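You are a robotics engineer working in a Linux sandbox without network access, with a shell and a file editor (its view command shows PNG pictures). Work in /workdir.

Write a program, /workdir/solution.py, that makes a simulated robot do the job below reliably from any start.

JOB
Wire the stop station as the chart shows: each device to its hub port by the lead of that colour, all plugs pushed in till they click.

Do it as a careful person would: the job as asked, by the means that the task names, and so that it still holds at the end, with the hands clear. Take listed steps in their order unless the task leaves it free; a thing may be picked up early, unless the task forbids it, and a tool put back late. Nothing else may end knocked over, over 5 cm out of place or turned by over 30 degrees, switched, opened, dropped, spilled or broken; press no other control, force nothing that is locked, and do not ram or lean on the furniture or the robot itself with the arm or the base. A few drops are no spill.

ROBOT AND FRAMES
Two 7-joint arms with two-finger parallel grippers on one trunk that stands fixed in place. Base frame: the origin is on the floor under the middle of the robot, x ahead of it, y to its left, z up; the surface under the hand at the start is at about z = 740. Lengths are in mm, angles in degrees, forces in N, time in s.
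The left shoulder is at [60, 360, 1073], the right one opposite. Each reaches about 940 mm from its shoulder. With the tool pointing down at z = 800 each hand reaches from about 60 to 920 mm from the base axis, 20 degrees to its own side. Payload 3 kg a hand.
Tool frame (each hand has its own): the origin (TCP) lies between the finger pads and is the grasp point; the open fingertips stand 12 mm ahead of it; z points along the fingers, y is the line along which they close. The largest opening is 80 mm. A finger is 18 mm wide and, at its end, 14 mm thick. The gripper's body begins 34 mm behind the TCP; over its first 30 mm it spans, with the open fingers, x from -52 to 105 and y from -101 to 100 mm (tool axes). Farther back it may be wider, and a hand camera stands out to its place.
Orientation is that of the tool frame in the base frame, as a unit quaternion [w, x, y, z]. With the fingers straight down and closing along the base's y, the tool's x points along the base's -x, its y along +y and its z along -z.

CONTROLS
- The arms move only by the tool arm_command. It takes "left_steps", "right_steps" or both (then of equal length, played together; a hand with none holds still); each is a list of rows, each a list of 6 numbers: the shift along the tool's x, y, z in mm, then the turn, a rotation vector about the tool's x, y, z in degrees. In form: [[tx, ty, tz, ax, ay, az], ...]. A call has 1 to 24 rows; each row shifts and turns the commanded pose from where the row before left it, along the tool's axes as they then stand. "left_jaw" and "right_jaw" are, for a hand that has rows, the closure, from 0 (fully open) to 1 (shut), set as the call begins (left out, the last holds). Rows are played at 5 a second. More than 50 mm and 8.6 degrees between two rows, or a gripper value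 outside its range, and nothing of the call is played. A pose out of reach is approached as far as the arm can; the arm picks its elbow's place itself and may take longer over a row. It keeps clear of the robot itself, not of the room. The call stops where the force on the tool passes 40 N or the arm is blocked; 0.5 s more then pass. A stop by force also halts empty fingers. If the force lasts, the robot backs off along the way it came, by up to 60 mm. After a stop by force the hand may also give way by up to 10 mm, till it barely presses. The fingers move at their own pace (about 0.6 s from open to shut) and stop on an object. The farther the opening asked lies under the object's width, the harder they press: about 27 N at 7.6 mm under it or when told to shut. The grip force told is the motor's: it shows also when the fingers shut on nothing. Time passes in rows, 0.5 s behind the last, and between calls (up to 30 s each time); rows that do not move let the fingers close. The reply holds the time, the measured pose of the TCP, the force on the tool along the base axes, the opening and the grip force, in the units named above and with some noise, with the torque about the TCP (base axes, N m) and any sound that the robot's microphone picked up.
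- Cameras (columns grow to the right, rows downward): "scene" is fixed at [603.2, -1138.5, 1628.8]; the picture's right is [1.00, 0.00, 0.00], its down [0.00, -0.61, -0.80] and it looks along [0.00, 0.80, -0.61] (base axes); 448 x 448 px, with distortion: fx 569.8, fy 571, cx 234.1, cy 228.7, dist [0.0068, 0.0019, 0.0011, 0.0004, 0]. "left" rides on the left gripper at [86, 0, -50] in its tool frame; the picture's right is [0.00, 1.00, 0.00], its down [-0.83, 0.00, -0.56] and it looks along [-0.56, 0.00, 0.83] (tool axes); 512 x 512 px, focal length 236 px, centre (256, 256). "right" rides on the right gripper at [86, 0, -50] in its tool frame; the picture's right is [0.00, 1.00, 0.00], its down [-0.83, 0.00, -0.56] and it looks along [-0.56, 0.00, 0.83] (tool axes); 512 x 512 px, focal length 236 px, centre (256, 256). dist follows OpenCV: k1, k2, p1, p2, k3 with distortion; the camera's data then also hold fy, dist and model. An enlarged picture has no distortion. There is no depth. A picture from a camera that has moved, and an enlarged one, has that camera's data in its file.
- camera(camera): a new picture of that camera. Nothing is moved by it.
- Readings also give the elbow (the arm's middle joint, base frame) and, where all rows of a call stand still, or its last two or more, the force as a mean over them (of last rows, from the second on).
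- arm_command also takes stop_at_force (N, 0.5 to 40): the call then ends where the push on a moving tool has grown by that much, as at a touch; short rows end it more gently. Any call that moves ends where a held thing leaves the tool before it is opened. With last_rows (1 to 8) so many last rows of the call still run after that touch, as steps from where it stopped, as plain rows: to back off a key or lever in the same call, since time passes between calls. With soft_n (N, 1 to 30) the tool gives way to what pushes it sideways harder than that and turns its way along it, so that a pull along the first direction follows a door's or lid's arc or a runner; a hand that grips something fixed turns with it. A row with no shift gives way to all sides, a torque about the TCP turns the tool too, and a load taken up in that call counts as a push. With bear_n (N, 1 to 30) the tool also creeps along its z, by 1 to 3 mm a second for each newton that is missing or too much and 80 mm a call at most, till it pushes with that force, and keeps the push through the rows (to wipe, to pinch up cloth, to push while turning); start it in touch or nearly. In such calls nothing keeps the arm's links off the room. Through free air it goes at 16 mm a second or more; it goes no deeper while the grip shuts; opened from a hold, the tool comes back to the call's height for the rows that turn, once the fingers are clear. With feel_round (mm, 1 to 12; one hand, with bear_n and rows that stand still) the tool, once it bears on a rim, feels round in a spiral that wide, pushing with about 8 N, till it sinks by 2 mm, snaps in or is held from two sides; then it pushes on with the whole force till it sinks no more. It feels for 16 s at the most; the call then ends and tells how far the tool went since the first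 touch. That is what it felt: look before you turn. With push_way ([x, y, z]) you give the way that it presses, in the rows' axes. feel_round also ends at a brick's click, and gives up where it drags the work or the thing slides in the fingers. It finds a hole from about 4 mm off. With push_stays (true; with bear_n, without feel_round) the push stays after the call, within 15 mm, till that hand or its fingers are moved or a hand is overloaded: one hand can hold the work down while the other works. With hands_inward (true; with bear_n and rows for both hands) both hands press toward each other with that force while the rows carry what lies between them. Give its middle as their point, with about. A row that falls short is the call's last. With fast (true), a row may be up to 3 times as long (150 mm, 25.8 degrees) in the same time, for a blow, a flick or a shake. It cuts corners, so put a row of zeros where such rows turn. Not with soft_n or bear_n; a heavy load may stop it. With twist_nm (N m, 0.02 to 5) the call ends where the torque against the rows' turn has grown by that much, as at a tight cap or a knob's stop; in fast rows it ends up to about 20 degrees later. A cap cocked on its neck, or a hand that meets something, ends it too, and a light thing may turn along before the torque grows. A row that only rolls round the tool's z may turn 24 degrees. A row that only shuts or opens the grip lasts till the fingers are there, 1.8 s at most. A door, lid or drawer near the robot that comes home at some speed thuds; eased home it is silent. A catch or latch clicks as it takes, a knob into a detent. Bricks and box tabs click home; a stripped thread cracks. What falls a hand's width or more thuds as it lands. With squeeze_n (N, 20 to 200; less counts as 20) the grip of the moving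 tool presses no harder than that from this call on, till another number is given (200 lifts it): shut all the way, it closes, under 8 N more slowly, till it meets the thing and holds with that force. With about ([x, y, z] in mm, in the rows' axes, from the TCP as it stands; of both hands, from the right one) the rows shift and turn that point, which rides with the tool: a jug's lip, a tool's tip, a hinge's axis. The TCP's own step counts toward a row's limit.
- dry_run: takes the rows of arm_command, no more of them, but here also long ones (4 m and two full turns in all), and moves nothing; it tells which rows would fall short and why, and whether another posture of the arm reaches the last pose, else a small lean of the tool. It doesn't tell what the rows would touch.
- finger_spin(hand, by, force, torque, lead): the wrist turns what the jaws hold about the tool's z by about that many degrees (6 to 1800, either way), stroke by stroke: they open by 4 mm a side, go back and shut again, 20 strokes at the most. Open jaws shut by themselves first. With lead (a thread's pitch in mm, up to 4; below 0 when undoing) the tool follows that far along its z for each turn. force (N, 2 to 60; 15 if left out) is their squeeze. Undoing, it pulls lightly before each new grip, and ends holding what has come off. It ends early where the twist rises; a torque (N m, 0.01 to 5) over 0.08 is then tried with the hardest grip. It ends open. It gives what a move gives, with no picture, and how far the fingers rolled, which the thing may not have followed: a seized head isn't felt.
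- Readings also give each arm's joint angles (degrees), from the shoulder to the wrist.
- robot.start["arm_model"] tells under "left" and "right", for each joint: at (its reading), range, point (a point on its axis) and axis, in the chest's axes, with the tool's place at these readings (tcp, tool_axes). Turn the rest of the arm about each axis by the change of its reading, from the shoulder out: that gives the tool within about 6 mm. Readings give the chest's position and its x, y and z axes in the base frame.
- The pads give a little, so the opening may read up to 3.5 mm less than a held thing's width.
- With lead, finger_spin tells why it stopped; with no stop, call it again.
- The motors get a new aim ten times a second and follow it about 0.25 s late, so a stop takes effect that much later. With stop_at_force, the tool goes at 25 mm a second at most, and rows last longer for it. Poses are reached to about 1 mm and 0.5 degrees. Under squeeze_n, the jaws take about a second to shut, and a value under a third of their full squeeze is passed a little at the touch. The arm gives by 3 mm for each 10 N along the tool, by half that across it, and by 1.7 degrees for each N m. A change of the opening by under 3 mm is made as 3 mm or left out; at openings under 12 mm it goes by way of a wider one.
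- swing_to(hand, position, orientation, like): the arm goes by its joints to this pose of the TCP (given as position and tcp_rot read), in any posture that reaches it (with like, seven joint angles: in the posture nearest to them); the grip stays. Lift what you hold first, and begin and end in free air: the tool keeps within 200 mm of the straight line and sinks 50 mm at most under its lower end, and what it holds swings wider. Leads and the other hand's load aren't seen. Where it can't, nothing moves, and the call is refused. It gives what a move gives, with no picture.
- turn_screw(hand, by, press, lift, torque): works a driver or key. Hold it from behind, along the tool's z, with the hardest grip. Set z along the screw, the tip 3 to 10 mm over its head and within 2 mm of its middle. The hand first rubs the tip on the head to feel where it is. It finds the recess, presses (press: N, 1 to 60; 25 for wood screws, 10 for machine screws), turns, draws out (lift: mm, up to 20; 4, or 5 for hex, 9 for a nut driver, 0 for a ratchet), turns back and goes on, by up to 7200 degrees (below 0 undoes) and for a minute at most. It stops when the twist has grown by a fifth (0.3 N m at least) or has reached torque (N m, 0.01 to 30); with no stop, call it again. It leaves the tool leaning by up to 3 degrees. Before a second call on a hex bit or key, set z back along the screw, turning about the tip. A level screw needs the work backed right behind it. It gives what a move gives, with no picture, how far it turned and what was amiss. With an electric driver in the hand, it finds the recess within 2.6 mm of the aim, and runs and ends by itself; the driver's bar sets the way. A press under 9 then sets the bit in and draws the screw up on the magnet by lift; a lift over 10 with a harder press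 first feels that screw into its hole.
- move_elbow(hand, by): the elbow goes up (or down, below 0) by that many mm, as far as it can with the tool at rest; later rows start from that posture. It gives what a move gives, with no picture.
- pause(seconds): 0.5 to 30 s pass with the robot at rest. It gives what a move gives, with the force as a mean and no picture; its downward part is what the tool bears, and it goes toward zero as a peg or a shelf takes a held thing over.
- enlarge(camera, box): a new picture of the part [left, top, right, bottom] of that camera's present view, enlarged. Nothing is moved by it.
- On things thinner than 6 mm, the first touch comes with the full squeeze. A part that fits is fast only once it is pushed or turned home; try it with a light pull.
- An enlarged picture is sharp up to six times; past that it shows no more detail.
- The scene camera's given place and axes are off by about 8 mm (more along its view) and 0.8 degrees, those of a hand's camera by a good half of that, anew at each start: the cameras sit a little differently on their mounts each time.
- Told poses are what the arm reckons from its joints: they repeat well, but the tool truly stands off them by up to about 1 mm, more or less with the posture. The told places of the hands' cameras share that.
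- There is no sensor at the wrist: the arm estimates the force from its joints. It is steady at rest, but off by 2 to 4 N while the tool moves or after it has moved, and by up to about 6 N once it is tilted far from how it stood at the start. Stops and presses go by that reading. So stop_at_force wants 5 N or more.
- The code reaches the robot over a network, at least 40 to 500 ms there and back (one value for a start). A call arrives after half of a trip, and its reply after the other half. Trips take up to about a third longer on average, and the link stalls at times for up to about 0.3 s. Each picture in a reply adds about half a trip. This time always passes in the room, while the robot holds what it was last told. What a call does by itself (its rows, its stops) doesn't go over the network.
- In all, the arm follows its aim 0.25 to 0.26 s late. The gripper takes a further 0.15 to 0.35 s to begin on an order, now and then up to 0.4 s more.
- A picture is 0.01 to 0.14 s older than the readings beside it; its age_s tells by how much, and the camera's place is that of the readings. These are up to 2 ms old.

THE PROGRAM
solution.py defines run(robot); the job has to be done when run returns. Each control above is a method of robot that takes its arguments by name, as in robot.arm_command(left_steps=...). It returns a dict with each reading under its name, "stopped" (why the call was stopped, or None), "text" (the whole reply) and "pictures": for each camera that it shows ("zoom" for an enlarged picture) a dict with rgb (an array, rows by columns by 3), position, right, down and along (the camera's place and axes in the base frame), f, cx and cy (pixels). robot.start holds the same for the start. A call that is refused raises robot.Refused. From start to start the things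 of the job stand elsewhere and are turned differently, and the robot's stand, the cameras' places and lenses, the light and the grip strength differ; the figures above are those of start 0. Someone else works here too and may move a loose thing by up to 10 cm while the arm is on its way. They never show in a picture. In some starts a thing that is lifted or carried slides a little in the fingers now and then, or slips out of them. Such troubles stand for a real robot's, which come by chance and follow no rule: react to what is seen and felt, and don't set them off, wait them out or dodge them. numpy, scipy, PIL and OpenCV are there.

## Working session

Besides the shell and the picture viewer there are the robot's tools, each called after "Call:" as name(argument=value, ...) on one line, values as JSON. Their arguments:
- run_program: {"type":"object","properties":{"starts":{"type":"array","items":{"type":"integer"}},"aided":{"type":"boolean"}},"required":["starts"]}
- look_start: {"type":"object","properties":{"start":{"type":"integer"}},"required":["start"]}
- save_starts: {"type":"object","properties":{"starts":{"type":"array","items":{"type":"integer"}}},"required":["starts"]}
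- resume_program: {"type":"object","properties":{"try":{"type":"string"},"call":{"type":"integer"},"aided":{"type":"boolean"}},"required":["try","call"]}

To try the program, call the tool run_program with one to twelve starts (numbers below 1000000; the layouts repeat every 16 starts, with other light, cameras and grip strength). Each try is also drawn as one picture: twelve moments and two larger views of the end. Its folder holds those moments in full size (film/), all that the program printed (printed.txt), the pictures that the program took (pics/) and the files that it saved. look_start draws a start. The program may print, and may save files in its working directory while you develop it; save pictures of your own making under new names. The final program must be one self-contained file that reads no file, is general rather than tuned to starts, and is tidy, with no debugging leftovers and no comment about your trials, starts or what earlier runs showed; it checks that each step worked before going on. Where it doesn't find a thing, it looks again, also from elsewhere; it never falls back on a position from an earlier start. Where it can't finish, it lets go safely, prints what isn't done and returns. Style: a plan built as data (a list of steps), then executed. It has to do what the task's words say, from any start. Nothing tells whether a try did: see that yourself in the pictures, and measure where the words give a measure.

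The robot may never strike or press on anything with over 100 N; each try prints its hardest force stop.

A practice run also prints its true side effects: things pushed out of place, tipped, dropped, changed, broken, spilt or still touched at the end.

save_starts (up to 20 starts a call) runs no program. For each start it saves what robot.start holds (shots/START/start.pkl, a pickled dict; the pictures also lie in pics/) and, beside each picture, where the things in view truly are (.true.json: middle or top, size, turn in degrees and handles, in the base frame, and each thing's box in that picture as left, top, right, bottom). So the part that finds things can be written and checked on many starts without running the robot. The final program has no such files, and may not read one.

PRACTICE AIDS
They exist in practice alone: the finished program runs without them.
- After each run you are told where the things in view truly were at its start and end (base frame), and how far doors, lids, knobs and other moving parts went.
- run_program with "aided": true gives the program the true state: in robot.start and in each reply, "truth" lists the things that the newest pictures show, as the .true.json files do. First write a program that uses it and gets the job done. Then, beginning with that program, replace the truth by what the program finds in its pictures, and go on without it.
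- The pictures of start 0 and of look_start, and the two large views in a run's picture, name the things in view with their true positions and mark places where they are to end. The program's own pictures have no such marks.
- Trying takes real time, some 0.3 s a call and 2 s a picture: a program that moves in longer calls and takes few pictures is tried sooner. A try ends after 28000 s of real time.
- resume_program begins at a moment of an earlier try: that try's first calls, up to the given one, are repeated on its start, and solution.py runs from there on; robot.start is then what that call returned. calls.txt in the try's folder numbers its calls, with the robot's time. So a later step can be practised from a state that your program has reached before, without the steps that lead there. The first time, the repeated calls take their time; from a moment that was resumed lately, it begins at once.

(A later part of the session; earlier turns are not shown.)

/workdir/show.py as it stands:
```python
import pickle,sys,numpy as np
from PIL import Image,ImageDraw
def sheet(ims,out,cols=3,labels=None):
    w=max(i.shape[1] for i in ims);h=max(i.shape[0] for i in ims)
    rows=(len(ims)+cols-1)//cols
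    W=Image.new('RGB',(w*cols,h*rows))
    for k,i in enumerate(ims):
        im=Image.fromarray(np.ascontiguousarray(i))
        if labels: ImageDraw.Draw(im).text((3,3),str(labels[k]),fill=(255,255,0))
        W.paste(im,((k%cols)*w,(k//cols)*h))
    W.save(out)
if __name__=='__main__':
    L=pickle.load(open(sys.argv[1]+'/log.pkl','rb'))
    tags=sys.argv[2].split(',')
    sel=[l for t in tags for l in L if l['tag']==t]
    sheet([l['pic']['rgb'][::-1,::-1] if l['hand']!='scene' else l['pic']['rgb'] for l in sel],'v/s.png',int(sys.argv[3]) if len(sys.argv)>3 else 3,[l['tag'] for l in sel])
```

```bash
cd /workdir && cat src/p5_arms.py src/p3_leads.py
```

```text
# ---------------------------------------------------------------- the arms

class Arms:
    """Moves the hands to poses in the base frame and takes their pictures."""

    def __init__(self, robot):
        self.robot, self.state = robot, robot.start
        self.mounts = {hand: np.zeros(6) for hand in HANDS}
        self.shoulders = {hand: np.add(robot.start["chest position"], robot.start["arm_model"][hand]["point"][1])
                          for hand in HANDS}

    def pose(self, hand):
        w, x, y, z = self.state[hand + "_tcp_rot"]
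        return Pose(np.array(self.state[hand + "_position"], float), Rotation.from_quat([x, y, z, w]).as_matrix())

    def width(self, hand):
        return self.state[hand + "_width"]

    def holds(self, hand, radius):
        return max(1, 2 * radius - 3.5) < self.width(hand) < 2 * radius + 2

    def wrist_turn(self, hand, pose):
        """The way from the shoulder to a pose, and how far outward from it the hand is turned there."""
        way = bearing(pose.place - self.shoulders[hand])
        return way, wrap(SIDE[hand] * (pose.yaw() - way) + 55) - 55

    def spare_reach(self, hand, pose):
        """How far the arm stays from the ends of its reach, and its wrist from the ends of its turn."""
        stretch = np.linalg.norm(pose.place - self.shoulders[hand] - WRIST * pose.axes[:, 2])
        _, outward = self.wrist_turn(hand, pose)
        return min(STRETCH[1] - stretch, stretch - STRETCH[0], 3 * (0.115 * stretch - 4 - outward), 3 * (225 + outward))

    def within_reach(self, hand, pose):
        """The pose, shifted level toward or away from the shoulder as far as the arm's reach asks for."""
        wrist = pose.place - self.shoulders[hand] - WRIST * pose.axes[:, 2]
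        least, most = np.sqrt(np.maximum(np.add(STRETCH, [25, -25]) ** 2 - wrist[2] ** 2, 0))
        level = np.linalg.norm(wrist[:2])
        return pose.moved(*wrist[:2] * (np.clip(level, least, most) / level - 1), 0)

    def look(self, hand, box=None):
        reply = self.robot.camera(camera=hand) if box is None else self.robot.enlarge(camera=hand, box=box)
        return View(next(iter(reply["pictures"].values())), hand, self.mounts[hand])

    def call(self, control, **options):
        try:
            self.state = getattr(self.robot, control)(**options)
        except self.robot.Refused as refusal:
            raise Trouble(f"a move was refused: {refusal}") from refusal
        return self.state

    def command(self, rows, openings=None, **options):
        options.update({hand + "_steps": np.asarray(steps, float).tolist() for hand, steps in rows.items()})
        options.update({hand + "_jaw": 1 - opening / WIDE_OPEN for hand, opening in (openings or {}).items()})
        return self.call("arm_command", **options)

    def put_elbows_out(self):
        """Brings arms whose posture has drifted back to the usual one; the hands end where they are."""
        for hand in HANDS:
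            if np.abs(np.subtract(self.state[hand + "_joint angles"], ELBOW_OUT)[[2, 4]]).max() > 14:
                self.call("swing_to", hand=hand, position=self.state[hand + "_position"],
                          orientation=self.state[hand + "_tcp_rot"], like=ELBOW_OUT)

    def set_opening(self, hand, opening):
        self.command({hand: np.zeros((1, 6))}, {hand: opening})

    def rows_along(self, paths, pace):
        """Rows that ease the hands together through their lists of poses, the way round that the wrists can turn."""
        def coordinates(hand, pose):
            way, outward = self.wrist_turn(hand, pose)
            return [*pose.place, *pose.lean()[:2], way + SIDE[hand] * outward]

        knots = np.array([[coordinates(hand, pose) for pose in [self.pose(hand)] + path] for hand, path in paths.items()])
        legs = np.diff(knots, axis=1)
        lengths = np.maximum(np.linalg.norm(legs[..., :3], axis=-1) / pace, np.linalg.norm(legs[..., 3:], axis=-1) / 7.6)
        marks = np.concatenate([[0], np.cumsum(lengths.max(0) + 1e-6)])
        even = np.linspace(0, 1, int(np.ceil(1.3 * marks[-1])) + 1)
        done = marks[-1] * (even + np.sin(np.pi / 2 * even) ** 2) / 2
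        rows = {}
        for hand, columns in zip(paths, knots.swapaxes(1, 2)):
            track = np.transpose([np.interp(done, marks, column) for column in columns])
            turn = (Rotation.from_rotvec(at_height(track[:, 3:5], 0), degrees=True)
                    * Rotation.from_euler("ZY", np.column_stack([track[:, 5], np.full(len(done), 180)]), degrees=True))
            rows[hand] = np.hstack([turn[:-1].inv().apply(np.diff(track[:, :3], axis=0)),
                                    (turn[:-1].inv() * turn[1:]).as_rotvec(degrees=True)])
        return rows

    def move(self, goals, openings=None, pace=49.0, **options):
        """Takes each hand to a pose or through a list of poses, by at most `pace` mm a row."""
        paths = {hand: goal if isinstance(goal, list) else [goal] for hand, goal in goals.items()}
        rows = self.rows_along(paths, pace)
        for first in range(0, len(next(iter(rows.values()))), 24):
            stopped = self.command({h: rows[h][first:first + 24] for h in rows}, openings, **options)["stopped"]
            if stopped:
                raise Trouble(stopped)
        for hand, path in paths.items():
            if np.linalg.norm(self.pose(hand).place - path[-1].place) > 8:
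                raise Trouble(f"the {hand} hand did not arrive")

    def rise(self, height):
        """Brings hands that are lower up to a height."""
        poses = {hand: self.pose(hand) for hand in HANDS}
        goals = {hand: self.within_reach(hand, pose.at_height(height)) for hand, pose in poses.items()
                 if pose.place[2] < height - 10}
        if goals:
            self.move(goals)

    def lower(self, hand, pose):
        """Brings the hand down to a pose, the last stretch gently."""
        self.move({hand: pose.moved(0, 0, 17)}, pace=20.0)
        self.move({hand: pose}, pace=3.0, stop_at_force=15)

    def let_go(self, hand):
        """Opens the fingers a little and draws them back along their length."""
        self.set_opening(hand, max(PLUG_OPENING - 3, self.width(hand)))
        pose = self.pose(hand)
        self.move({hand: pose.moved(*(-70 * pose.axes[:, 2]))}, pace=30.0)


# ---------------------------------------------------------------- leads on the table

@dataclass
class Plug:
    """A plug on the table: its middle, and the way its nose points."""
    place: np.ndarray
    yaw: float
    score: float = 1.0
    cord: np.ndarray = None     # points CORD_STEP apart, from the plug's tail on

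    def points(self):
        return self.place + turned(np.array(list(product(range(-25, 31, 5), (-4, 4)))), self.yaw)


@dataclass
class Lead:
    """What is seen of a loose lead."""
    plugs: list
    buried: int                 # how many points of its cord lie under another lead

    def points(self):
        return np.concatenate([np.zeros((0, 2))] + [part for p in self.plugs for part in (p.points(), p.cord)])

    def clearness(self):
        return sum(2 + plug.score + len(plug.cord) / 100 for plug in self.plugs)


def colour_shares(ratio):
    """How much of each pixel each lead colour fills, from its ratio to the table."""
    chroma = ratio - ratio.mean(-1, keepdims=True)
    hue = hue_of(ratio)
    shares = {}
    for colour, tint in TINTS.items():
        pure = np.array(tint) - np.mean(tint)
        alike = np.clip((24 - np.abs(wrap(hue - hue_of(tint)))) / 8, 0, 1)
        shares[colour] = np.clip(chroma @ pure / (pure @ pure), 0, 1) * alike
    grey = np.clip((0.36 - np.ptp(ratio, axis=-1) / ratio.max(-1)) / 0.1, 0, 1)
    bright = np.clip((ratio.min(-1) - 1.08) / 0.6, 0, 1)
    warm = np.clip((ratio[..., 0] / ratio[..., 2] - 1.05) / 0.08, 0, 1) * np.clip((ratio.min(-1) - 0.7) / 0.4, 0, 1)
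    shares["white"] = np.minimum(bright + 0.5 * warm, 1) * grey
    return shares


def plug_pattern(cells, camera):
    """Where a plug shows its colour and where its black nose in the table's map.

    The cells and the camera are given from the plug's middle: along, across, up.
    """
    rays = at_height(cells, CORD_RADIUS - PLUG_RADIUS) - camera
    colour = np.zeros(cells.shape[:-1], np.float32)
    black = np.zeros_like(colour)
    for height in np.linspace(-PLUG_RADIUS, PLUG_RADIUS, 21):
        probe = camera + rays * (height - camera[2]) / rays[..., 2:]
        along = probe[..., 0]
        solid = np.hypot(probe[..., 1], height) < np.interp(along, *PLUG_PROFILE)
        colour[solid] = (along < BODY_FRONT)[solid]
        black[solid] = (along > NUT_FRONT)[solid]
    return [cv2.GaussianBlur(layer, (0, 0), 0.8).ravel() for layer in (colour, black)]


def shows_plug(view, socket, colour):
    """Whether a plug of this colour is seen standing in a socket."""
    def sample(xs, ys, z):
        return view.sample(at_height(np.stack(np.meshgrid(socket[0] + xs, socket[1] + ys), -1), z))

    plug, shown = sample(np.arange(-34, -11.0), np.arange(-3, 4.0), socket[2] + 3)
    table, seen = sample(np.arange(-260, -60.0, 4), np.arange(-200, 200.0, 4), TABLE)
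    return shown.all() and colour_shares((plug + 2) / (np.median(table[seen], axis=0) + 2))[colour].mean() > 0.3


class TableMap:
    """The table from above in one view: the share of each lead colour in each cell."""

    def __init__(self, view, station, low, high, step):
        self.low, self.step, self.camera = np.array(low, float), step, view.place
        self.grid = np.stack(np.meshgrid(*(np.arange(a, b, step) for a, b in zip(low, high)),
                                         indexing="ij"), -1)
        cells = at_height(self.grid, TABLE + CORD_RADIUS)
        rgb, shown = view.sample(cells)
        shown &= ~station.hides(view.place, cells) & view.clear_of_fingers(cells)
        if not shown.any():
            raise Trouble("the table is not in view")
        usual = np.median(rgb[shown], axis=0)
        bare = shown & (np.ptp(rgb / usual, axis=-1) < 0.35)
        small = cv2.resize(np.where(bare[..., None], rgb, usual), None, fx=step / 3, fy=step / 3,
                           interpolation=cv2.INTER_AREA)
        ground = cv2.resize(cv2.medianBlur(small.astype(np.uint8), 27), rgb.shape[1::-1])
        ratio = np.where(shown[..., None], (rgb + 2) / (ground + 2.0), 1).astype(np.float32)
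        ratio = cv2.GaussianBlur(ratio, (0, 0), 0.6 / step)
        self.on_table = self.grid[..., 0] > station.edge
        self.shares = colour_shares(ratio)
        self.black = np.clip((0.7 - ratio.max(-1)) / 0.4, 0, 1)

    def read(self, layer, points):
        index = np.moveaxis((points - self.low) / self.step, -1, 0)
        return ndimage.map_coordinates(layer, index, order=1)

    def covered(self, colour):
        """Points that lead-sized stretches of this colour cover."""
        parts, _ = ndimage.label((self.shares[colour] > 0.3) & self.on_table, np.ones((3, 3)))
        areas = np.bincount(parts.ravel()) * self.step ** 2
        return self.grid[(parts > 0) & (areas[parts] > 70)]

    def fit_plug(self, colour, place):
        """The best match of a plug near a place."""
        cells = np.stack(np.meshgrid(np.arange(-36, 45, 1.5), np.arange(-18, 18.1, 1.5), indexing="ij"), -1)
        along, across = cells.reshape(-1, 2).T

        def score(poses, wanted):
            poses = np.atleast_2d(poses)
            ahead = heading(poses[:, 2]).T[:, None]
            points = poses[:, None, :2] + along[:, None] * ahead + across[:, None] * ahead[..., ::-1] * [-1, 1]
            return (0.8 * correlation(self.read(self.shares[colour], points), wanted[0])
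                    + 0.2 * correlation(self.read(self.black, points), wanted[1]))

        poses = np.array([[*(place + shift * heading(yaw) + aside * heading(yaw + 90)), yaw]
                          for yaw in range(0, 360, 12) for shift in (-3, 3, 9, 15) for aside in (-3, 0, 3)])
        pose = poses[score(poses, plug_pattern(cells, np.array([0, 0, 1000.0]))).argmax()]
        camera = at_height(turned(self.camera[:2] - pose[:2], -pose[2]), self.camera[2] - TABLE - PLUG_RADIUS)
        wanted = plug_pattern(cells, camera)
        best = optimize.minimize(lambda p: -score(p, wanted)[0], pose, method="Nelder-Mead", options=dict(
            initial_simplex=pose + np.vstack([np.zeros(3), np.diag([3, 3, 6])]), xatol=0.1, fatol=1e-3))
        return Plug(best.x[:2], wrap(best.x[2]), -best.fun)

    def plugs(self, colour):
        """The plugs of one colour, the clearest first, each with its cord."""
        size = 2 * round(4.5 / self.step) + 1
        thick = cv2.erode((self.shares[colour] * self.on_table).astype(np.float32),
                          cv2.getStructuringElement(cv2.MORPH_ELLIPSE, (size, size)))
        thick = cv2.GaussianBlur(thick, (0, 0), 2.5 / self.step)
        found = []
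        for _ in range(6):
            if thick.max() < 0.3:
                break
            place = self.grid[np.unravel_index(thick.argmax(), thick.shape)]
            plug = self.fit_plug(colour, place)
            offset = self.grid - plug.place
            thick[(np.abs(offset @ heading(plug.yaw) + 5) < 22) & (np.abs(offset @ heading(plug.yaw + 90)) < 10)] = 0
            thick[np.linalg.norm(self.grid - place, axis=-1) < 8] = 0
            if plug.score > PLUG_MATCH and all(np.linalg.norm(plug.place - p.place) > 11 for p in found):
                plug.cord = self.follow_cord(colour, plug)
                found.append(plug)
        return sorted(found, key=lambda plug: -plug.score)[:2]

    def follow_cord(self, colour, plug):
        """The smoothest track along the cord from a plug to past its middle, or as far as it is seen."""
        turns = np.arange(-21, 22, 3.5)
        tracks, ways = np.array([[plug.place - PLUG_HALF * heading(plug.yaw)]]), np.array([plug.yaw + 180])
        scores, gaps = np.zeros(1), np.zeros(1)
        best_score, best = 0.0, tracks[0]
        while len(tracks) and tracks.shape[1] * CORD_STEP < 0.58 * CORD_LENGTH:
            parents, turn = np.repeat(np.arange(len(ways)), len(turns)), np.tile(turns, len(ways))
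            ways = ways[parents] + turn
            points = tracks[parents, -1] + CORD_STEP * heading(ways).T
            share = self.read(self.shares[colour], points)
            scores = scores[parents] + np.minimum(share / 0.45, 1) + 0.05 * share - 0.5 * (turn / 16) ** 2
            gaps = np.where(share > 0.2, 0, gaps[parents] + 1)
            order = np.flatnonzero(gaps < 6)
            order = order[np.argsort(-scores[order])]
            states = np.round(np.column_stack([points / 1.5, ways / 3.5])[order])
            keep = order[np.sort(np.unique(states, axis=0, return_index=True)[1])[:150]]
            tracks = np.concatenate([tracks[parents[keep]], points[keep, None]], axis=1)
            ways, scores, gaps = ways[keep], scores[keep], gaps[keep]
            if len(keep) and scores[0] > best_score + 0.3:
                best_score, best = scores[0], tracks[0]
        return best

    def lead(self, colour):
        plugs = self.plugs(colour)
        cords = np.concatenate([plug.cord for plug in plugs] + [np.zeros((0, 2))])
        fine = np.concatenate([cords, (cords[1:] + cords[:-1]) / 2])
        others = np.max([self.read(self.shares[c], fine) for c in COLOURS if c != colour], axis=0)
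        return Lead(plugs, int((others > self.read(self.shares[colour], fine) + 0.2).sum()))
```

```bash
cd /workdir && cat src/p1_rail.py src/p2_chart.py src/dev.py e33.py; cat sh.py sm.py lg.py
```

```text
# ---------------------------------------------------------------- the rail

def find_rail(views):
    """Middles of the ten labels, roughly: the best match of their pattern."""
    step = 2.0
    ys = np.arange(900, -900, -step)
    zs = np.arange(18, -19, -step)
    offsets = np.arange(280, -360, -step)
    pattern = np.zeros((len(zs), len(offsets)), np.float32)
    for offset, (width, height) in zip(SOCKET_OFFSETS, LABEL_SIZES):
        pattern[np.ix_(np.abs(zs) < height / 2, np.abs(offsets - offset) < width / 2)] = 1
    pattern = cv2.GaussianBlur(pattern, (0, 0), 1.5)
    pattern -= pattern.mean()
    best = (0.0, None)
    for x in np.arange(600, 950, 4.0):
        grid = upright_grid(x, ys, zs + TABLE + SOCKET_HEIGHT + LABEL_RISE.mean())
        match = 0
        for view in views:
            strip, shown = view.sample(grid)
            white = strip.min(-1)
            if shown.mean() > 0.1:
                white = np.where(shown, white - white[shown].mean(), 0).astype(np.float32)
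                match = match + cv2.matchTemplate(white, pattern, cv2.TM_CCOEFF_NORMED)[0]
        if np.max(match) > best[0]:
            best = (np.max(match), (x, ys[np.argmax(match)] - offsets[0]))
    if best[0] < 0.3 * len(views):
        raise Trouble("the rail is not seen")
    x, y = best[1]
    return np.stack([np.full(len(LABEL_RISE), x), y + SOCKET_OFFSETS, TABLE + SOCKET_HEIGHT + LABEL_RISE], -1)


def label_pixel(view, middle, size, slack):
    """The pixel at the middle of a white label, if all of it is seen."""
    step = 0.25
    ys = middle[1] - np.arange(-size[0] / 2 - slack - 3, size[0] / 2 + slack + 3, step)
    zs = middle[2] - np.arange(-size[1] / 2 - slack - 3, size[1] / 2 + slack + 3, step)
    patch, shown = view.sample(upright_grid(middle[0], ys, zs))
    if shown.mean() < 0.8:
        return None
    white = patch.min(-1)
    core = np.ix_(np.abs(zs - middle[2]) < size[1] / 2, np.abs(ys - middle[1]) < size[0] / 2)
    paper, ground = np.percentile(white[core], 88), np.percentile(white, 35)
    _, parts = cv2.connectedComponents((white > 0.58 * paper + 0.42 * ground).astype(np.uint8))
    counts = np.bincount(parts[core].ravel(), minlength=2)[1:]
    if not counts.any():
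        return None
    hull = cv2.convexHull(np.argwhere(parts == 1 + counts.argmax())[:, ::-1].astype(np.int32))
    left, top, width, height = cv2.boundingRect(hull)
    moments = cv2.moments(hull)
    whole = (np.abs(np.array([width, height]) * step - size) < 1.5 + 0.04 * size).all()
    if not whole or moments["m00"] < 0.95 * (width - 1) * (height - 1):
        return None
    if not shown[max(top - 4, 0):top + height + 4, max(left - 4, 0):left + width + 4].all():
        return None
    return view.project([middle[0], ys[0] - step * moments["m10"] / moments["m00"],
                         zs[0] - step * moments["m01"] / moments["m00"]])


def pad_pixels(views, pads):
    """The pixels at the middles of a hand's black pads, which stay while all behind them changes."""
    brightest = np.max([view.rgb.max(-1) for view in views], axis=0)
    parts, _ = ndimage.label(ndimage.binary_opening(brightest < 0.55 * np.median(brightest), iterations=2))
    numbers = [np.bincount(parts[v - 20:v + 20, u - 20:u + 20].ravel())[1:] for u, v in views[-1].project(pads).astype(int)]
    if not all(map(len, numbers)):
        raise Trouble("the fingers are not seen")
    return np.array([np.argwhere(parts == counts.argmax() + 1).mean(0)[::-1] for counts in numbers])


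def calibrate(views, labels, pads):
    """Fits the labels' places and both cameras' mounts to all views, and to the pads in each hand's last one."""
    def unpack(values):
        x, slope, z = values[12:15]
        ys = values[15:]
        places = np.stack([x + slope * (ys - ys.mean()) / 300, ys, z + LABEL_RISE], -1)
        mounts = dict(zip(HANDS, values[:12].reshape(2, 6)))
        for view in views:
            view.correct(mounts[view.hand])
        return mounts, places

    def errors(values, sightings):
        _, places = unpack(values)
        out = [values[:12] / np.tile([5, 5, 5, 0.8, 0.8, 0.8], 2), (values[13:15] - [0, height]) / [2, 0.3],
               (np.diff(values[15:]) - np.diff(SOCKET_OFFSETS)) / 2]
        out += [(own[hand][-1].project(pads[hand]) - pads_seen[hand]).ravel() / 0.5 for hand in HANDS]
        for view, indices, pixels in sightings:
            blur = view.focal * (0.0012 + 0.15 / np.linalg.norm(places[indices] - view.place, axis=1))
            out.append(((view.project(places[indices]) - pixels) / blur[:, None]).ravel())
        return np.concatenate(out)

    own = {hand: [view for view in views if view.hand == hand] for hand in HANDS}
    pads_seen = {hand: pad_pixels(own[hand], pads[hand]) for hand in HANDS}
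    height = TABLE + SOCKET_HEIGHT
    values = np.concatenate([np.zeros(12), [labels[0, 0], 0, height], labels[:, 1]])
    sightings = []
    for slack in (10, 7, 4):
        values = optimize.least_squares(errors, values, args=(sightings,), loss="cauchy", f_scale=slack / 3).x
        _, labels = unpack(values)
        found = [{i: pixel for i, label in enumerate(zip(labels, LABEL_SIZES))
                  if (pixel := label_pixel(view, *label, slack)) is not None} for view in views]
        sightings = [(view, list(pixels), np.array(list(pixels.values()))) for view, pixels in zip(views, found) if pixels]
    NOTE("", [(s[0].hand[0], len(s[1])) for s in sightings])
    if min(sum(len(s[1]) for s in sightings if s[0].hand == hand) for hand in HANDS) < 6:
        raise Trouble("too few labels are seen")
    return unpack(optimize.least_squares(errors, values, args=(sightings,), loss="cauchy").x)


def find_edge(views, face):
    """The x of the table's front edge, or of the nearest part of the table that is seen."""
    xs = np.arange(face - 480, face - 200, 2.0)
    edges = []
    for view in views:
        grid = np.stack(np.meshgrid(xs, view.place[1] + np.arange(-250, 251, 5.0), indexing="ij"), -1)
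        rgb, shown = view.sample(at_height(grid, TABLE))
        seen = shown.all(1)
        profile = np.log(np.median(rgb[seen], axis=1) + 5)
        change = np.linalg.norm(ndimage.gaussian_filter1d(profile, 1.5, axis=0, order=1), axis=1)
        edges.append(xs[seen][change.argmax() if change.max() > 0.012 else 0])
    return max(edges)


# ---------------------------------------------------------------- the chart

@dataclass
class Wire:
    """A row of the chart, with the numbers of its sockets along the rail."""
    colour: str
    device: int
    port: int
    seats: dict = field(default_factory=dict, compare=False)        # by hand: the pose in which its plug clicked

    def socket(self, hand):
        return (min if hand == "left" else max)(self.device, self.port)

    def hand_at(self, socket):
        return "left" if socket == self.socket("left") else "right"


def hue_of(colour):
    red, green, blue = np.moveaxis(np.asarray(colour), -1, 0)
    return np.degrees(np.arctan2(np.sqrt(3) * (green - blue), 2 * red - green - blue))


def find_bars(view, face):
    """The left and right ends of the chart's coloured bars, on an upright plane behind the rail."""
    grid = upright_grid(face + 220, np.arange(520, -520, -0.7), TABLE + np.arange(330, 0, -0.7))
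    rgb, shown = view.sample(grid)
    ratio = cv2.GaussianBlur((rgb + 2) / (np.median(view.rgb, axis=(0, 1)) + 2), (0, 0), 1.0)
    vividness, hue = shown * (ratio.max(-1) > 0.4) * np.ptp(ratio, axis=-1) / ratio.max(-1), hue_of(ratio)
    candidates = {colour: [] for colour in TINTS}
    for colour, level in product(TINTS, (0.45, 0.33, 0.22)):
        parts, _ = ndimage.label((vividness > level) & (np.abs(wrap(hue - hue_of(TINTS[colour]))) < 25))
        for number in np.flatnonzero(np.bincount(parts.ravel())[1:] > 400) + 1:
            points = grid[parts == number]
            middle = points.mean(0)
            _, spread, (way, *_) = np.linalg.svd(points - middle, full_matrices=False)
            if spread[0] > 7 * spread[1] and abs(way[1]) > 0.8:
                ends = middle + np.outer(np.percentile((points - middle) @ way, [0.5, 99.5]), way)
                candidates[colour].append(ends[np.argsort(-ends[:, 1])])
    bars = min(product(*candidates.values()), key=lambda bars: np.ptp(bars, axis=0).sum(), default=None)
    if bars is None or np.ptp(bars, axis=0)[:, 1].max() > 70:
        raise Trouble("the chart is not seen")
    return dict(zip(TINTS, bars))


def chart_box(view, bars):
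    """The part of a picture that shows the chart's rows."""
    left, right = view.project(np.mean(list(bars.values()), axis=0))
    half = min(1.4 * np.linalg.norm(right - left), len(view.rgb) / 2)
    middle = np.clip(0.72 * left + 0.28 * right, half, len(view.rgb) - half)
    return [int(edge) for edge in (*(middle - half), *(middle + half))]


def label_writing(views, middle, size, lines):
    """What a label on the rail says, set in one line, from the nearest view that shows all of it."""
    across, down = (np.arange(half, -half, -0.25) for half in size / 2 - 0.8)
    grid = upright_grid(middle[0], middle[1] + across, middle[2] + down)
    whole = [view for view in views if view.clear_of_fingers(grid).all() and view.sample(grid)[1].all()]
    if not whole:
        raise Trouble("a label is not seen")
    paper = min(whole, key=lambda view: np.linalg.norm(view.place - middle)).sample(grid)[0].mean(-1)
    dark, light = np.percentile(paper, [4, 80])
    ink = np.clip((light - paper) / max(light - dark, 1), 0, 1)
    third = len(ink) // 3
    words = []
    for line in np.split(ink, [third + ink[third:-third].sum(1).argmin()] if lines == 2 else []):
        rows, columns = np.nonzero(line[1:-1, 4:-4] > 0.5)
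        if len(rows) < 100:
            raise Trouble("a label cannot be read")
        word = line[rows.min() + 1:rows.max() + 2, columns.min() + 4:columns.max() + 5]
        words += [cv2.resize(word, (32 * word.shape[1] // len(word), 32)), np.zeros((32, 13))]
    return np.hstack(words[:-1]).astype(np.float32)


def same_writing(cells, texts, among, widths, heights):
    """For each cell with light writing, the number of the label that says the same."""
    def likeness(cell, text):
        cell = cv2.GaussianBlur(cell, (0, 0), 1.2)
        patterns = (np.pad(cv2.resize(text, None, fx=width * cell.shape[1] / text.shape[1],
                                      fy=height * len(cell) / len(text), interpolation=cv2.INTER_AREA), 2)
                    for width, height in product(np.linspace(*widths, 13), np.linspace(*heights, 5)))
        return max(cv2.matchTemplate(cell, pattern, cv2.TM_CCOEFF_NORMED).max() for pattern in patterns)

    numbers = np.flatnonzero(among)
    scores = np.array([[likeness(cell, texts[number]) for number in numbers] for cell in cells])
    rows, columns = optimize.linear_sum_assignment(-scores)
    NOTE((100 * scores[rows, columns]).round(), (100 * np.sort(scores)[:, -2]).round())
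    if (scores[rows, columns] < np.maximum(scores.max(1) - 0.03, 0.5)).any():
        raise Trouble("the chart cannot be read")
    return numbers[columns].tolist()


def read_rows(view, bars, texts):
    """The wires that the chart asks for; the row without a coloured bar is the white one."""
    coloured = sorted(bars, key=lambda colour: -bars[colour][:, 2].mean())
    pixels = view.project(np.concatenate([bars[colour] for colour in coloured]))
    grey = view.rgb.mean(-1)

    def cells(mapping, box):
        spots = np.stack(np.meshgrid(np.arange(*box[:2], 0.003), np.arange(*box[2:], 0.012)), -1)
        return [cv2.remap(grey, cv2.perspectiveTransform(spots + [0, row], mapping).astype(np.float32), None,
                          cv2.INTER_LINEAR) for row in range(len(COLOURS))]

    layouts = []
    for white in range(len(COLOURS)):
        ends = np.array([[end, row] for row in range(len(COLOURS)) if row != white for end in (0, 1)], float)
        mapping, _ = cv2.findHomography(ends, pixels)
        misfit = np.abs(cv2.perspectiveTransform(ends[None], mapping) - pixels).max()
        layouts.append((max(map(np.median, cells(mapping, DIGIT_BOX))) + 10 * misfit, white, mapping))
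    _, white, mapping = min(layouts)
    NOTE([(round(float(a)), b) for a, b, c in layouts])
    devices = same_writing([-cell for cell in cells(mapping, NAME_BOX)], texts, ~IS_PORT, (0.76, 0.94), (0.35, 0.6))
    ports = same_writing(cells(mapping, DIGIT_BOX), texts, IS_PORT, (0.35, 0.6), (0.6, 0.76))
    return [Wire(*row) for row in zip(coloured[:white] + ["white"] + coloured[white:], devices, ports)]


# ---- development wrapper (not part of the final program)
import pickle as _pk, time as _time, traceback as _tb
_LOG = []
_OUT = open("trace.txt", "w")
np.set_printoptions(precision=1, suppress=True, linewidth=200)


def _say(*a):
    print(*a, file=_OUT, flush=True)


def _fmt(x):
    if isinstance(x, Plug):
        return "plug(%.0f,%.0f,%.0f deg,%.2f)" % (*x.place, x.yaw, x.score)
    if isinstance(x, Way):
        return "%s %s %.1f tail %d at %s %.0f %s" % ("cord" if x.tail else "take", x.hand, x.cost, x.tail, x.grip.place[:2].round(), x.grip.yaw(), _fmt(x.plug))
    if isinstance(x, dict) and x and isinstance(next(iter(x.values())), Planner):
        return "\n" + "\n".join("      %s %s buried %d" % (c, [_fmt(p) + str(len(p.cord)) for p in pl.lead.plugs], pl.lead.buried) for c, pl in x.items())
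    return str(x)


def NOTE(*a):
    _say("  #", *[_fmt(x) for x in a])
    if a and isinstance(a[0], str) and a[0]:
        _Spy.step = a[0]


_find_hanging = find_hanging


def find_hanging(view, colour, edge, near, nose):
    found = _find_hanging(view, colour, edge, near, nose)
    ps = [t for t in _LOG[-1]["truth"] or [] if t["name"].startswith(colour + " plug")]
    if ps:
        t = min(ps, key=lambda t: np.linalg.norm(t["centre"] - near))
        _LOG[-1]["hang"] = dict(colour=colour, near=near, nose=nose, spread=60, true=t, fit=found)
        NOTE("", "HANG", view.hand, colour, np.array(t["centre"]) - near, t["tilt"], "err", found and found[0] - t["centre"], found and round(np.degrees(np.arccos(-found[1][2])) - t["tilt"]))
    return found


class _Spy:
    step = ""

    def __init__(s, r):
        s._r, s.start, s.Refused, s.n, s.state = r, r.start, r.Refused, 0, r.start
        s.truth = None

    def __getattr__(s, name):
        def call(**k):
            s.n += 1
            rep = getattr(s._r, name)(**k)
            if name in ("camera", "enlarge"):
                _LOG.append(dict(tag="%d %s" % (s.n, s.step), n=s.n, hand=k["camera"], pic=next(iter(rep["pictures"].values())), truth=rep.get("truth"),
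                                 state={a: b for a, b in s.state.items() if a not in ("pictures", "arm_model")}, box=k.get("box")))
                _say(s.n, name, k["camera"])
            elif "left_position" in rep:
                s.state = rep
                for h in HANDS:
                    if h + "_steps" in k or k.get("hand") == h:
                        held = ""
                        if rep.get("truth") and 5 < rep[h + "_width"] < 20:
                            w, x, y, z = rep[h + "_tcp_rot"]; R = (Rotation.from_quat([x, y, z, w]).as_matrix() * [-1, 1, -1]) @ Rotation.from_euler("y", PITCH, degrees=True).as_matrix()
                            for t in rep["truth"]:
                                d = np.array(t["centre"]) - rep[h + "_position"]
                                if "plug" in t["name"] and np.linalg.norm(d) < 25:
                                    held += " held %s tilt %s" % (d @ R, t.get("tilt"))
                        _say(s.n, "t", rep["t"], h[0], rep[h + "_position"], "F", rep[h + "_wrist_force"], "w", rep[h + "_width"], held, (rep["stopped"] or "")[:150], rep.get("heard", ""))
                if "out of reach" in rep["text"] or "would" in rep["text"]:
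                    _say("SHORT", [l for l in rep["text"].split("\n") if "reach" in l or "would" in l], rep["left_joint angles"], rep["right_joint angles"])
            return rep
        return call


_run = run


def run(robot):
    spy = _Spy(robot)
    try:
        _run(spy)
    except Exception:
        _say(_tb.format_exc())
        raise
    finally:
        _pk.dump(_LOG, open("log.pkl", "wb"))
_by_cord, _choose, _n = Planner.by_cord, Job.choose_lead, [0]
def by_cord(self, plug, hand):
    for way in _by_cord(self, plug, hand):
        if way and _n[0] <= 5:
            way.cost += -8 - 0.01 * abs(way.tail) + 0.03 * abs(way.tail - (140 if _n[0] % 2 else -140))
        yield way
def choose_lead(self):
    _n[0] += not self.holding
    _choose(self)
Planner.by_cord = by_cord
PLAN[2].steps[0] = choose_lead
import pickle,sys,numpy as np
from show import sheet
ims=[];labs=[]
cols=4
for a in sys.argv[1:]:
    if a.startswith('c='): cols=int(a[2:]); continue
    run,ns=a.split(':')
    L=pickle.load(open('runs/%s_start%s/log.pkl'%tuple(run.split('.')),'rb'))
    for n in ns.split(','):
        sel=[l for l in L if str(l['n'])==n] if n.isdigit() else ([L[int(n)]] if n[0]=='-' else [l for l in L if n in l['tag']])
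        for l in sel:
            ims.append(l['pic']['rgb'][::-1,::-1] if l['hand']!='scene' else l['pic']['rgb']); labs.append(run+' '+l['tag']+' '+l['hand'])
sheet(ims,'v/s.png',cols,labs)
import sys,glob,re
for d in sorted(glob.glob('runs/%s_start*'%sys.argv[1]),key=lambda d:int(d.split('start')[1])):
    if len(sys.argv)>2 and d.split('start')[1] not in sys.argv[2:]: continue
    L=open(d+'/trace.txt').read().split('\n'); out=[]; n='0'; F=0
    for i,l in enumerate(L):
        m=re.match(r'(\d+) ',l)
        if m: n=m.group(1)
        if l.startswith('  #  WAY'):
            w=l.split(); out.append('%s:%s-%s%s(%s)'%(n,w[2],w[3][0].upper(),w[4][0],w[5] if w[3]=='take' else w[7]))
        if 'TROUBLE' in l: out.append('\n    !%s %s\n   '%(n,l[12:130]))
        if l.startswith('SHORT'): out.append('[short %s]'%n)
        if 'limit at 40' in l: out.append('[40N %s]'%n)
        if 'left the tool' in l: out.append('[left %s]'%n)
        if 'other arm' in l: out.append('[arms %s]'%n)
        for h in ('snap','pop','thud'):
            if m and h in l[-25:]: out.append({'snap':'*'}.get(h,'[%s %s]'%(h,n)))
        if 'Traceback' in l: out.append('CRASH '+L[-3]+L[-2])
    print(d.split('_')[1],'(%d)'%(int(d.split('start')[1])%16),open(d+'/printed.txt').read().strip().split('\n')[-1][-200:].replace('\n',' | ').replace('All leads are plugged in as the chart shows.','OK'),'\n   ',' '.join(out))
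import pickle,os,sys
os.chdir('/workdir'); exec(open('core.py').read())
def NOTE(*a): pass
np.set_printoptions(precision=1,suppress=True,linewidth=200)
def load(run):
    d='runs/%s_start%s'%tuple(run.split('.'))
    L=pickle.load(open(d+'/log.pkl','rb'))
    if not os.path.exists(d+'/cal.pkl'):
        S=[l for l in L if 'survey' in l['tag']]; S=S[:10] if len(S)%10==0 else S[-12:-2]
        V=[View(l['pic'],l['hand'],np.zeros(6)) for l in S]
        pickle.dump(calibrate(V,find_rail(V[:2]),{l['hand']:pose_of(l).of(PADS) for l in S}),open(d+'/cal.pkl','wb'))
    mounts,lab=pickle.load(open(d+'/cal.pkl','rb'))
    st=Station(lab-np.outer(LABEL_RISE,[0,0,1]),lab[:,0].mean()-342)
    for l in L:
        if l['hand']!='scene': l['view']=View(l['pic'],l['hand'],mounts[l['hand']])
    return L,st
def at(L,n): return [l for l in L if l['n']==n][0]
def pose_of(l,h=None):
    h=h or l['hand']; s=l['state']; w,x,y,z=s[h+'_tcp_rot']; return Pose(np.array(s[h+'_position']),Rotation.from_quat([x,y,z,w]).as_matrix())
def top(a): return np.ascontiguousarray(a[::-1,::-1])
```

```bash
cd /workdir && ls runs | tail -20; ls runs/*034*66* 2>/dev/null || ls runs/034*
```

```text
033_start50
033_start51
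033_start52
033_start53
033_start54
033_start55
033_start57
033_start59
033_start60
033_start62
034_start56
034_start58
034_start61
034_start63
034_start66
034_start68
034_start71
034_start73
034_start76
034_start78
calls.txt
film
film.png
log.pkl
pics
printed.txt
solution.py
trace.txt
```

```bash
cd /workdir && python3 sm.py 034 66; grep -n -A70 '^30[0-9] ' runs/034_start66/trace.txt | sed -n 1,130p | cut -c1-220
```

```text
start66 (2) Not done: plugging in the leads. The white lead is not in. 
    30:yellow-Cl(140) * * 100:blue-Cl(-140) * * 170:red-Cl(140) * * 236:green-Cl(-140) * * 304:white-Cl(90) 
    !311 take_lead the white lead was missed 
    317:white-Cl(120) 
    !324 take_lead the white lead was missed 
    
    !333 choose_lead no lead lies where it can be taken 
    
    !338 choose_lead no lead lies where it can be taken 
    
    !343 choose_lead no lead lies where it can be taken 
    
    !349 choose_lead no lead lies where it can be taken 
    
    !354 choose_lead no lead lies where it can be taken 
    
    !359 choose_lead no lead lies where it can be taken 
    
    !365 choose_lead no lead lies where it can be taken 
    
    !370 choose_lead no lead lies where it can be taken 
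   
490:300 camera right
491-  # choose_lead
492:301 t 757.3 l [504.2, 338.2, 1038.2] F [-1.3, 0.6, -0.3] w 80.0   
493:301 t 757.3 r [504.8, -103.3, 1040.4] F [-0.4, -3.4, -0.1] w 80.0   
494:302 camera left
495:303 camera right
496:304 t 762.7 l [504.4, 338.1, 1038.5] F [-2.2, -0.3, 0.5] w 80.0   
497-  #  white 6.0 cord left 1.7 tail 90 at [619. 303.] 29 plug(723,363,27 deg,0.76)
498-  #  WAY white cord left 1.7 tail 90 at [619. 303.] 29 plug(723,363,27 deg,0.76) 
499-      white ['plug(710,401,27 deg,0.90)44', 'plug(723,363,27 deg,0.76)44'] buried 2
500-  # take_lead
501:305 t 766.4 l [618.9, 302.0, 837.8] F [-2.7, 0.8, -2.0] w 19.5   
502:305 t 766.4 r [485.0, -419.8, 998.7] F [-0.2, -1.1, -1.8] w 80.0   
503:306 camera left
504:307 t 769.0 l [619.9, 303.4, 770.9] F [-1.5, -0.2, 0.0] w 19.5   
505:308 t 771.4 l [619.1, 302.9, 756.4] F [0.2, 0.3, 6.0] w 19.5   
506:309 t 772.9 l [620.3, 302.0, 756.5] F [1.8, -1.8, 6.5] w 0.0   
507-310 camera left
508-311 camera right
509-  # TROUBLE take_lead the white lead was missed 
510-  # keep_one_hold
511-312 t 776.2 l [620.6, 301.7, 757.3] F [-0.8, 0.0, -0.3] w 26.1   
512-313 t 777.8 l [618.4, 303.1, 823.1] F [-2.5, 1.3, 0.2] w 26.1   
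513-  # pull_out
514-  # start_afresh
515-  # clear_hands
516-314 t 779.4 l [618.9, 303.2, 939.8] F [-3.2, 0.8, 0.1] w 26.1   
517-  # choose_lead
518-315 t 781.9 l [544.2, 277.2, 1020.5] F [-0.5, 1.0, 0.2] w 79.6   
519-315 t 781.9 r [544.1, -162.6, 1020.1] F [-1.0, -3.4, -1.2] w 80.0   
520-316 camera left
521-317 camera right
522-  #  white 6.0 cord left 7.8 tail 120 at [592. 290.] 24 plug(723,363,27 deg,0.82)
523-  #  WAY white cord left 7.8 tail 120 at [592. 290.] 24 plug(723,363,27 deg,0.82) 
524-      white ['plug(710,401,26 deg,0.91)44', 'plug(723,363,27 deg,0.82)44'] buried 2
525-  # take_lead
526-318 t 786.4 l [592.4, 290.8, 838.4] F [-2.1, 0.9, -1.0] w 19.9   
527-318 t 786.4 r [485.3, -420.6, 999.6] F [1.6, 0.6, -0.2] w 80.0   
528-319 camera left
529-320 t 788.8 l [592.0, 289.4, 770.4] F [-2.4, -0.3, 0.2] w 19.9   
530-321 t 791.2 l [592.9, 288.5, 756.5] F [-3.2, 0.8, 5.5] w 19.5   
531-322 t 792.5 l [593.4, 287.6, 756.7] F [-0.2, -2.2, 6.7] w 0.0   
532-323 camera left
533-324 camera right
534-  # TROUBLE take_lead the white lead was missed 
535-  # keep_one_hold
536-325 t 795.5 l [593.6, 287.6, 757.0] F [-2.0, -0.2, 1.2] w 26.1   
537-326 t 797.2 l [591.9, 288.5, 823.6] F [0.0, -0.3, -2.2] w 26.1   
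538-  # pull_out
539-  # start_afresh
540-  # clear_hands
541-327 t 798.8 l [593.1, 288.3, 939.6] F [-1.5, 0.4, -0.7] w 26.1   
542-  # choose_lead
543-328 t 801.6 l [524.3, 386.9, 991.7] F [-2.3, 0.2, 0.9] w 79.6   
544-328 t 801.6 r [523.9, -52.4, 989.0] F [-1.4, -1.9, 1.3] w 80.0   
545-329 camera left
546-330 camera right
547-331 t 803.7 r [523.7, -52.7, 988.9] F [-2.2, -2.2, 1.0] w 80.0   
548-  #  white 9.0 None
549-332 camera left
550-333 camera right
551-  # TROUBLE choose_lead no lead lies where it can be taken 
552-  # keep_one_hold
553-  # pull_out
554-  # start_afresh
555-  # clear_hands
556-  # choose_lead
557-334 t 806.9 l [505.3, 337.8, 1039.4] F [-3.2, 1.2, -0.1] w 79.6   
558-334 t 806.9 r [504.2, -101.5, 1039.8] F [0.8, -0.5, 0.2] w 80.0   
559-335 camera left
560-336 camera right
561-  #  white 6.0 None
562-337 camera left
563-338 camera right
564-  # TROUBLE choose_lead no lead lies where it can be taken 
565-  # keep_one_hold
566-  # pull_out
567-  # start_afresh
568-  # clear_hands
569-  # choose_lead
570-339 t 812.0 l [544.5, 276.9, 1020.5] F [-1.7, 0.5, -1.1] w 79.6   
571-339 t 812.0 r [544.1, -163.6, 1020.8] F [-0.5, 0.3, 1.1] w 80.0   
572-340 camera left
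573-341 camera right
574-  #  white 6.0 None
575-342 camera left
576-343 camera right
```

```bash
cd /workdir && python3 sh.py c=3 034.66:302,306,310,319,323,329
```

```text
(no output)
```

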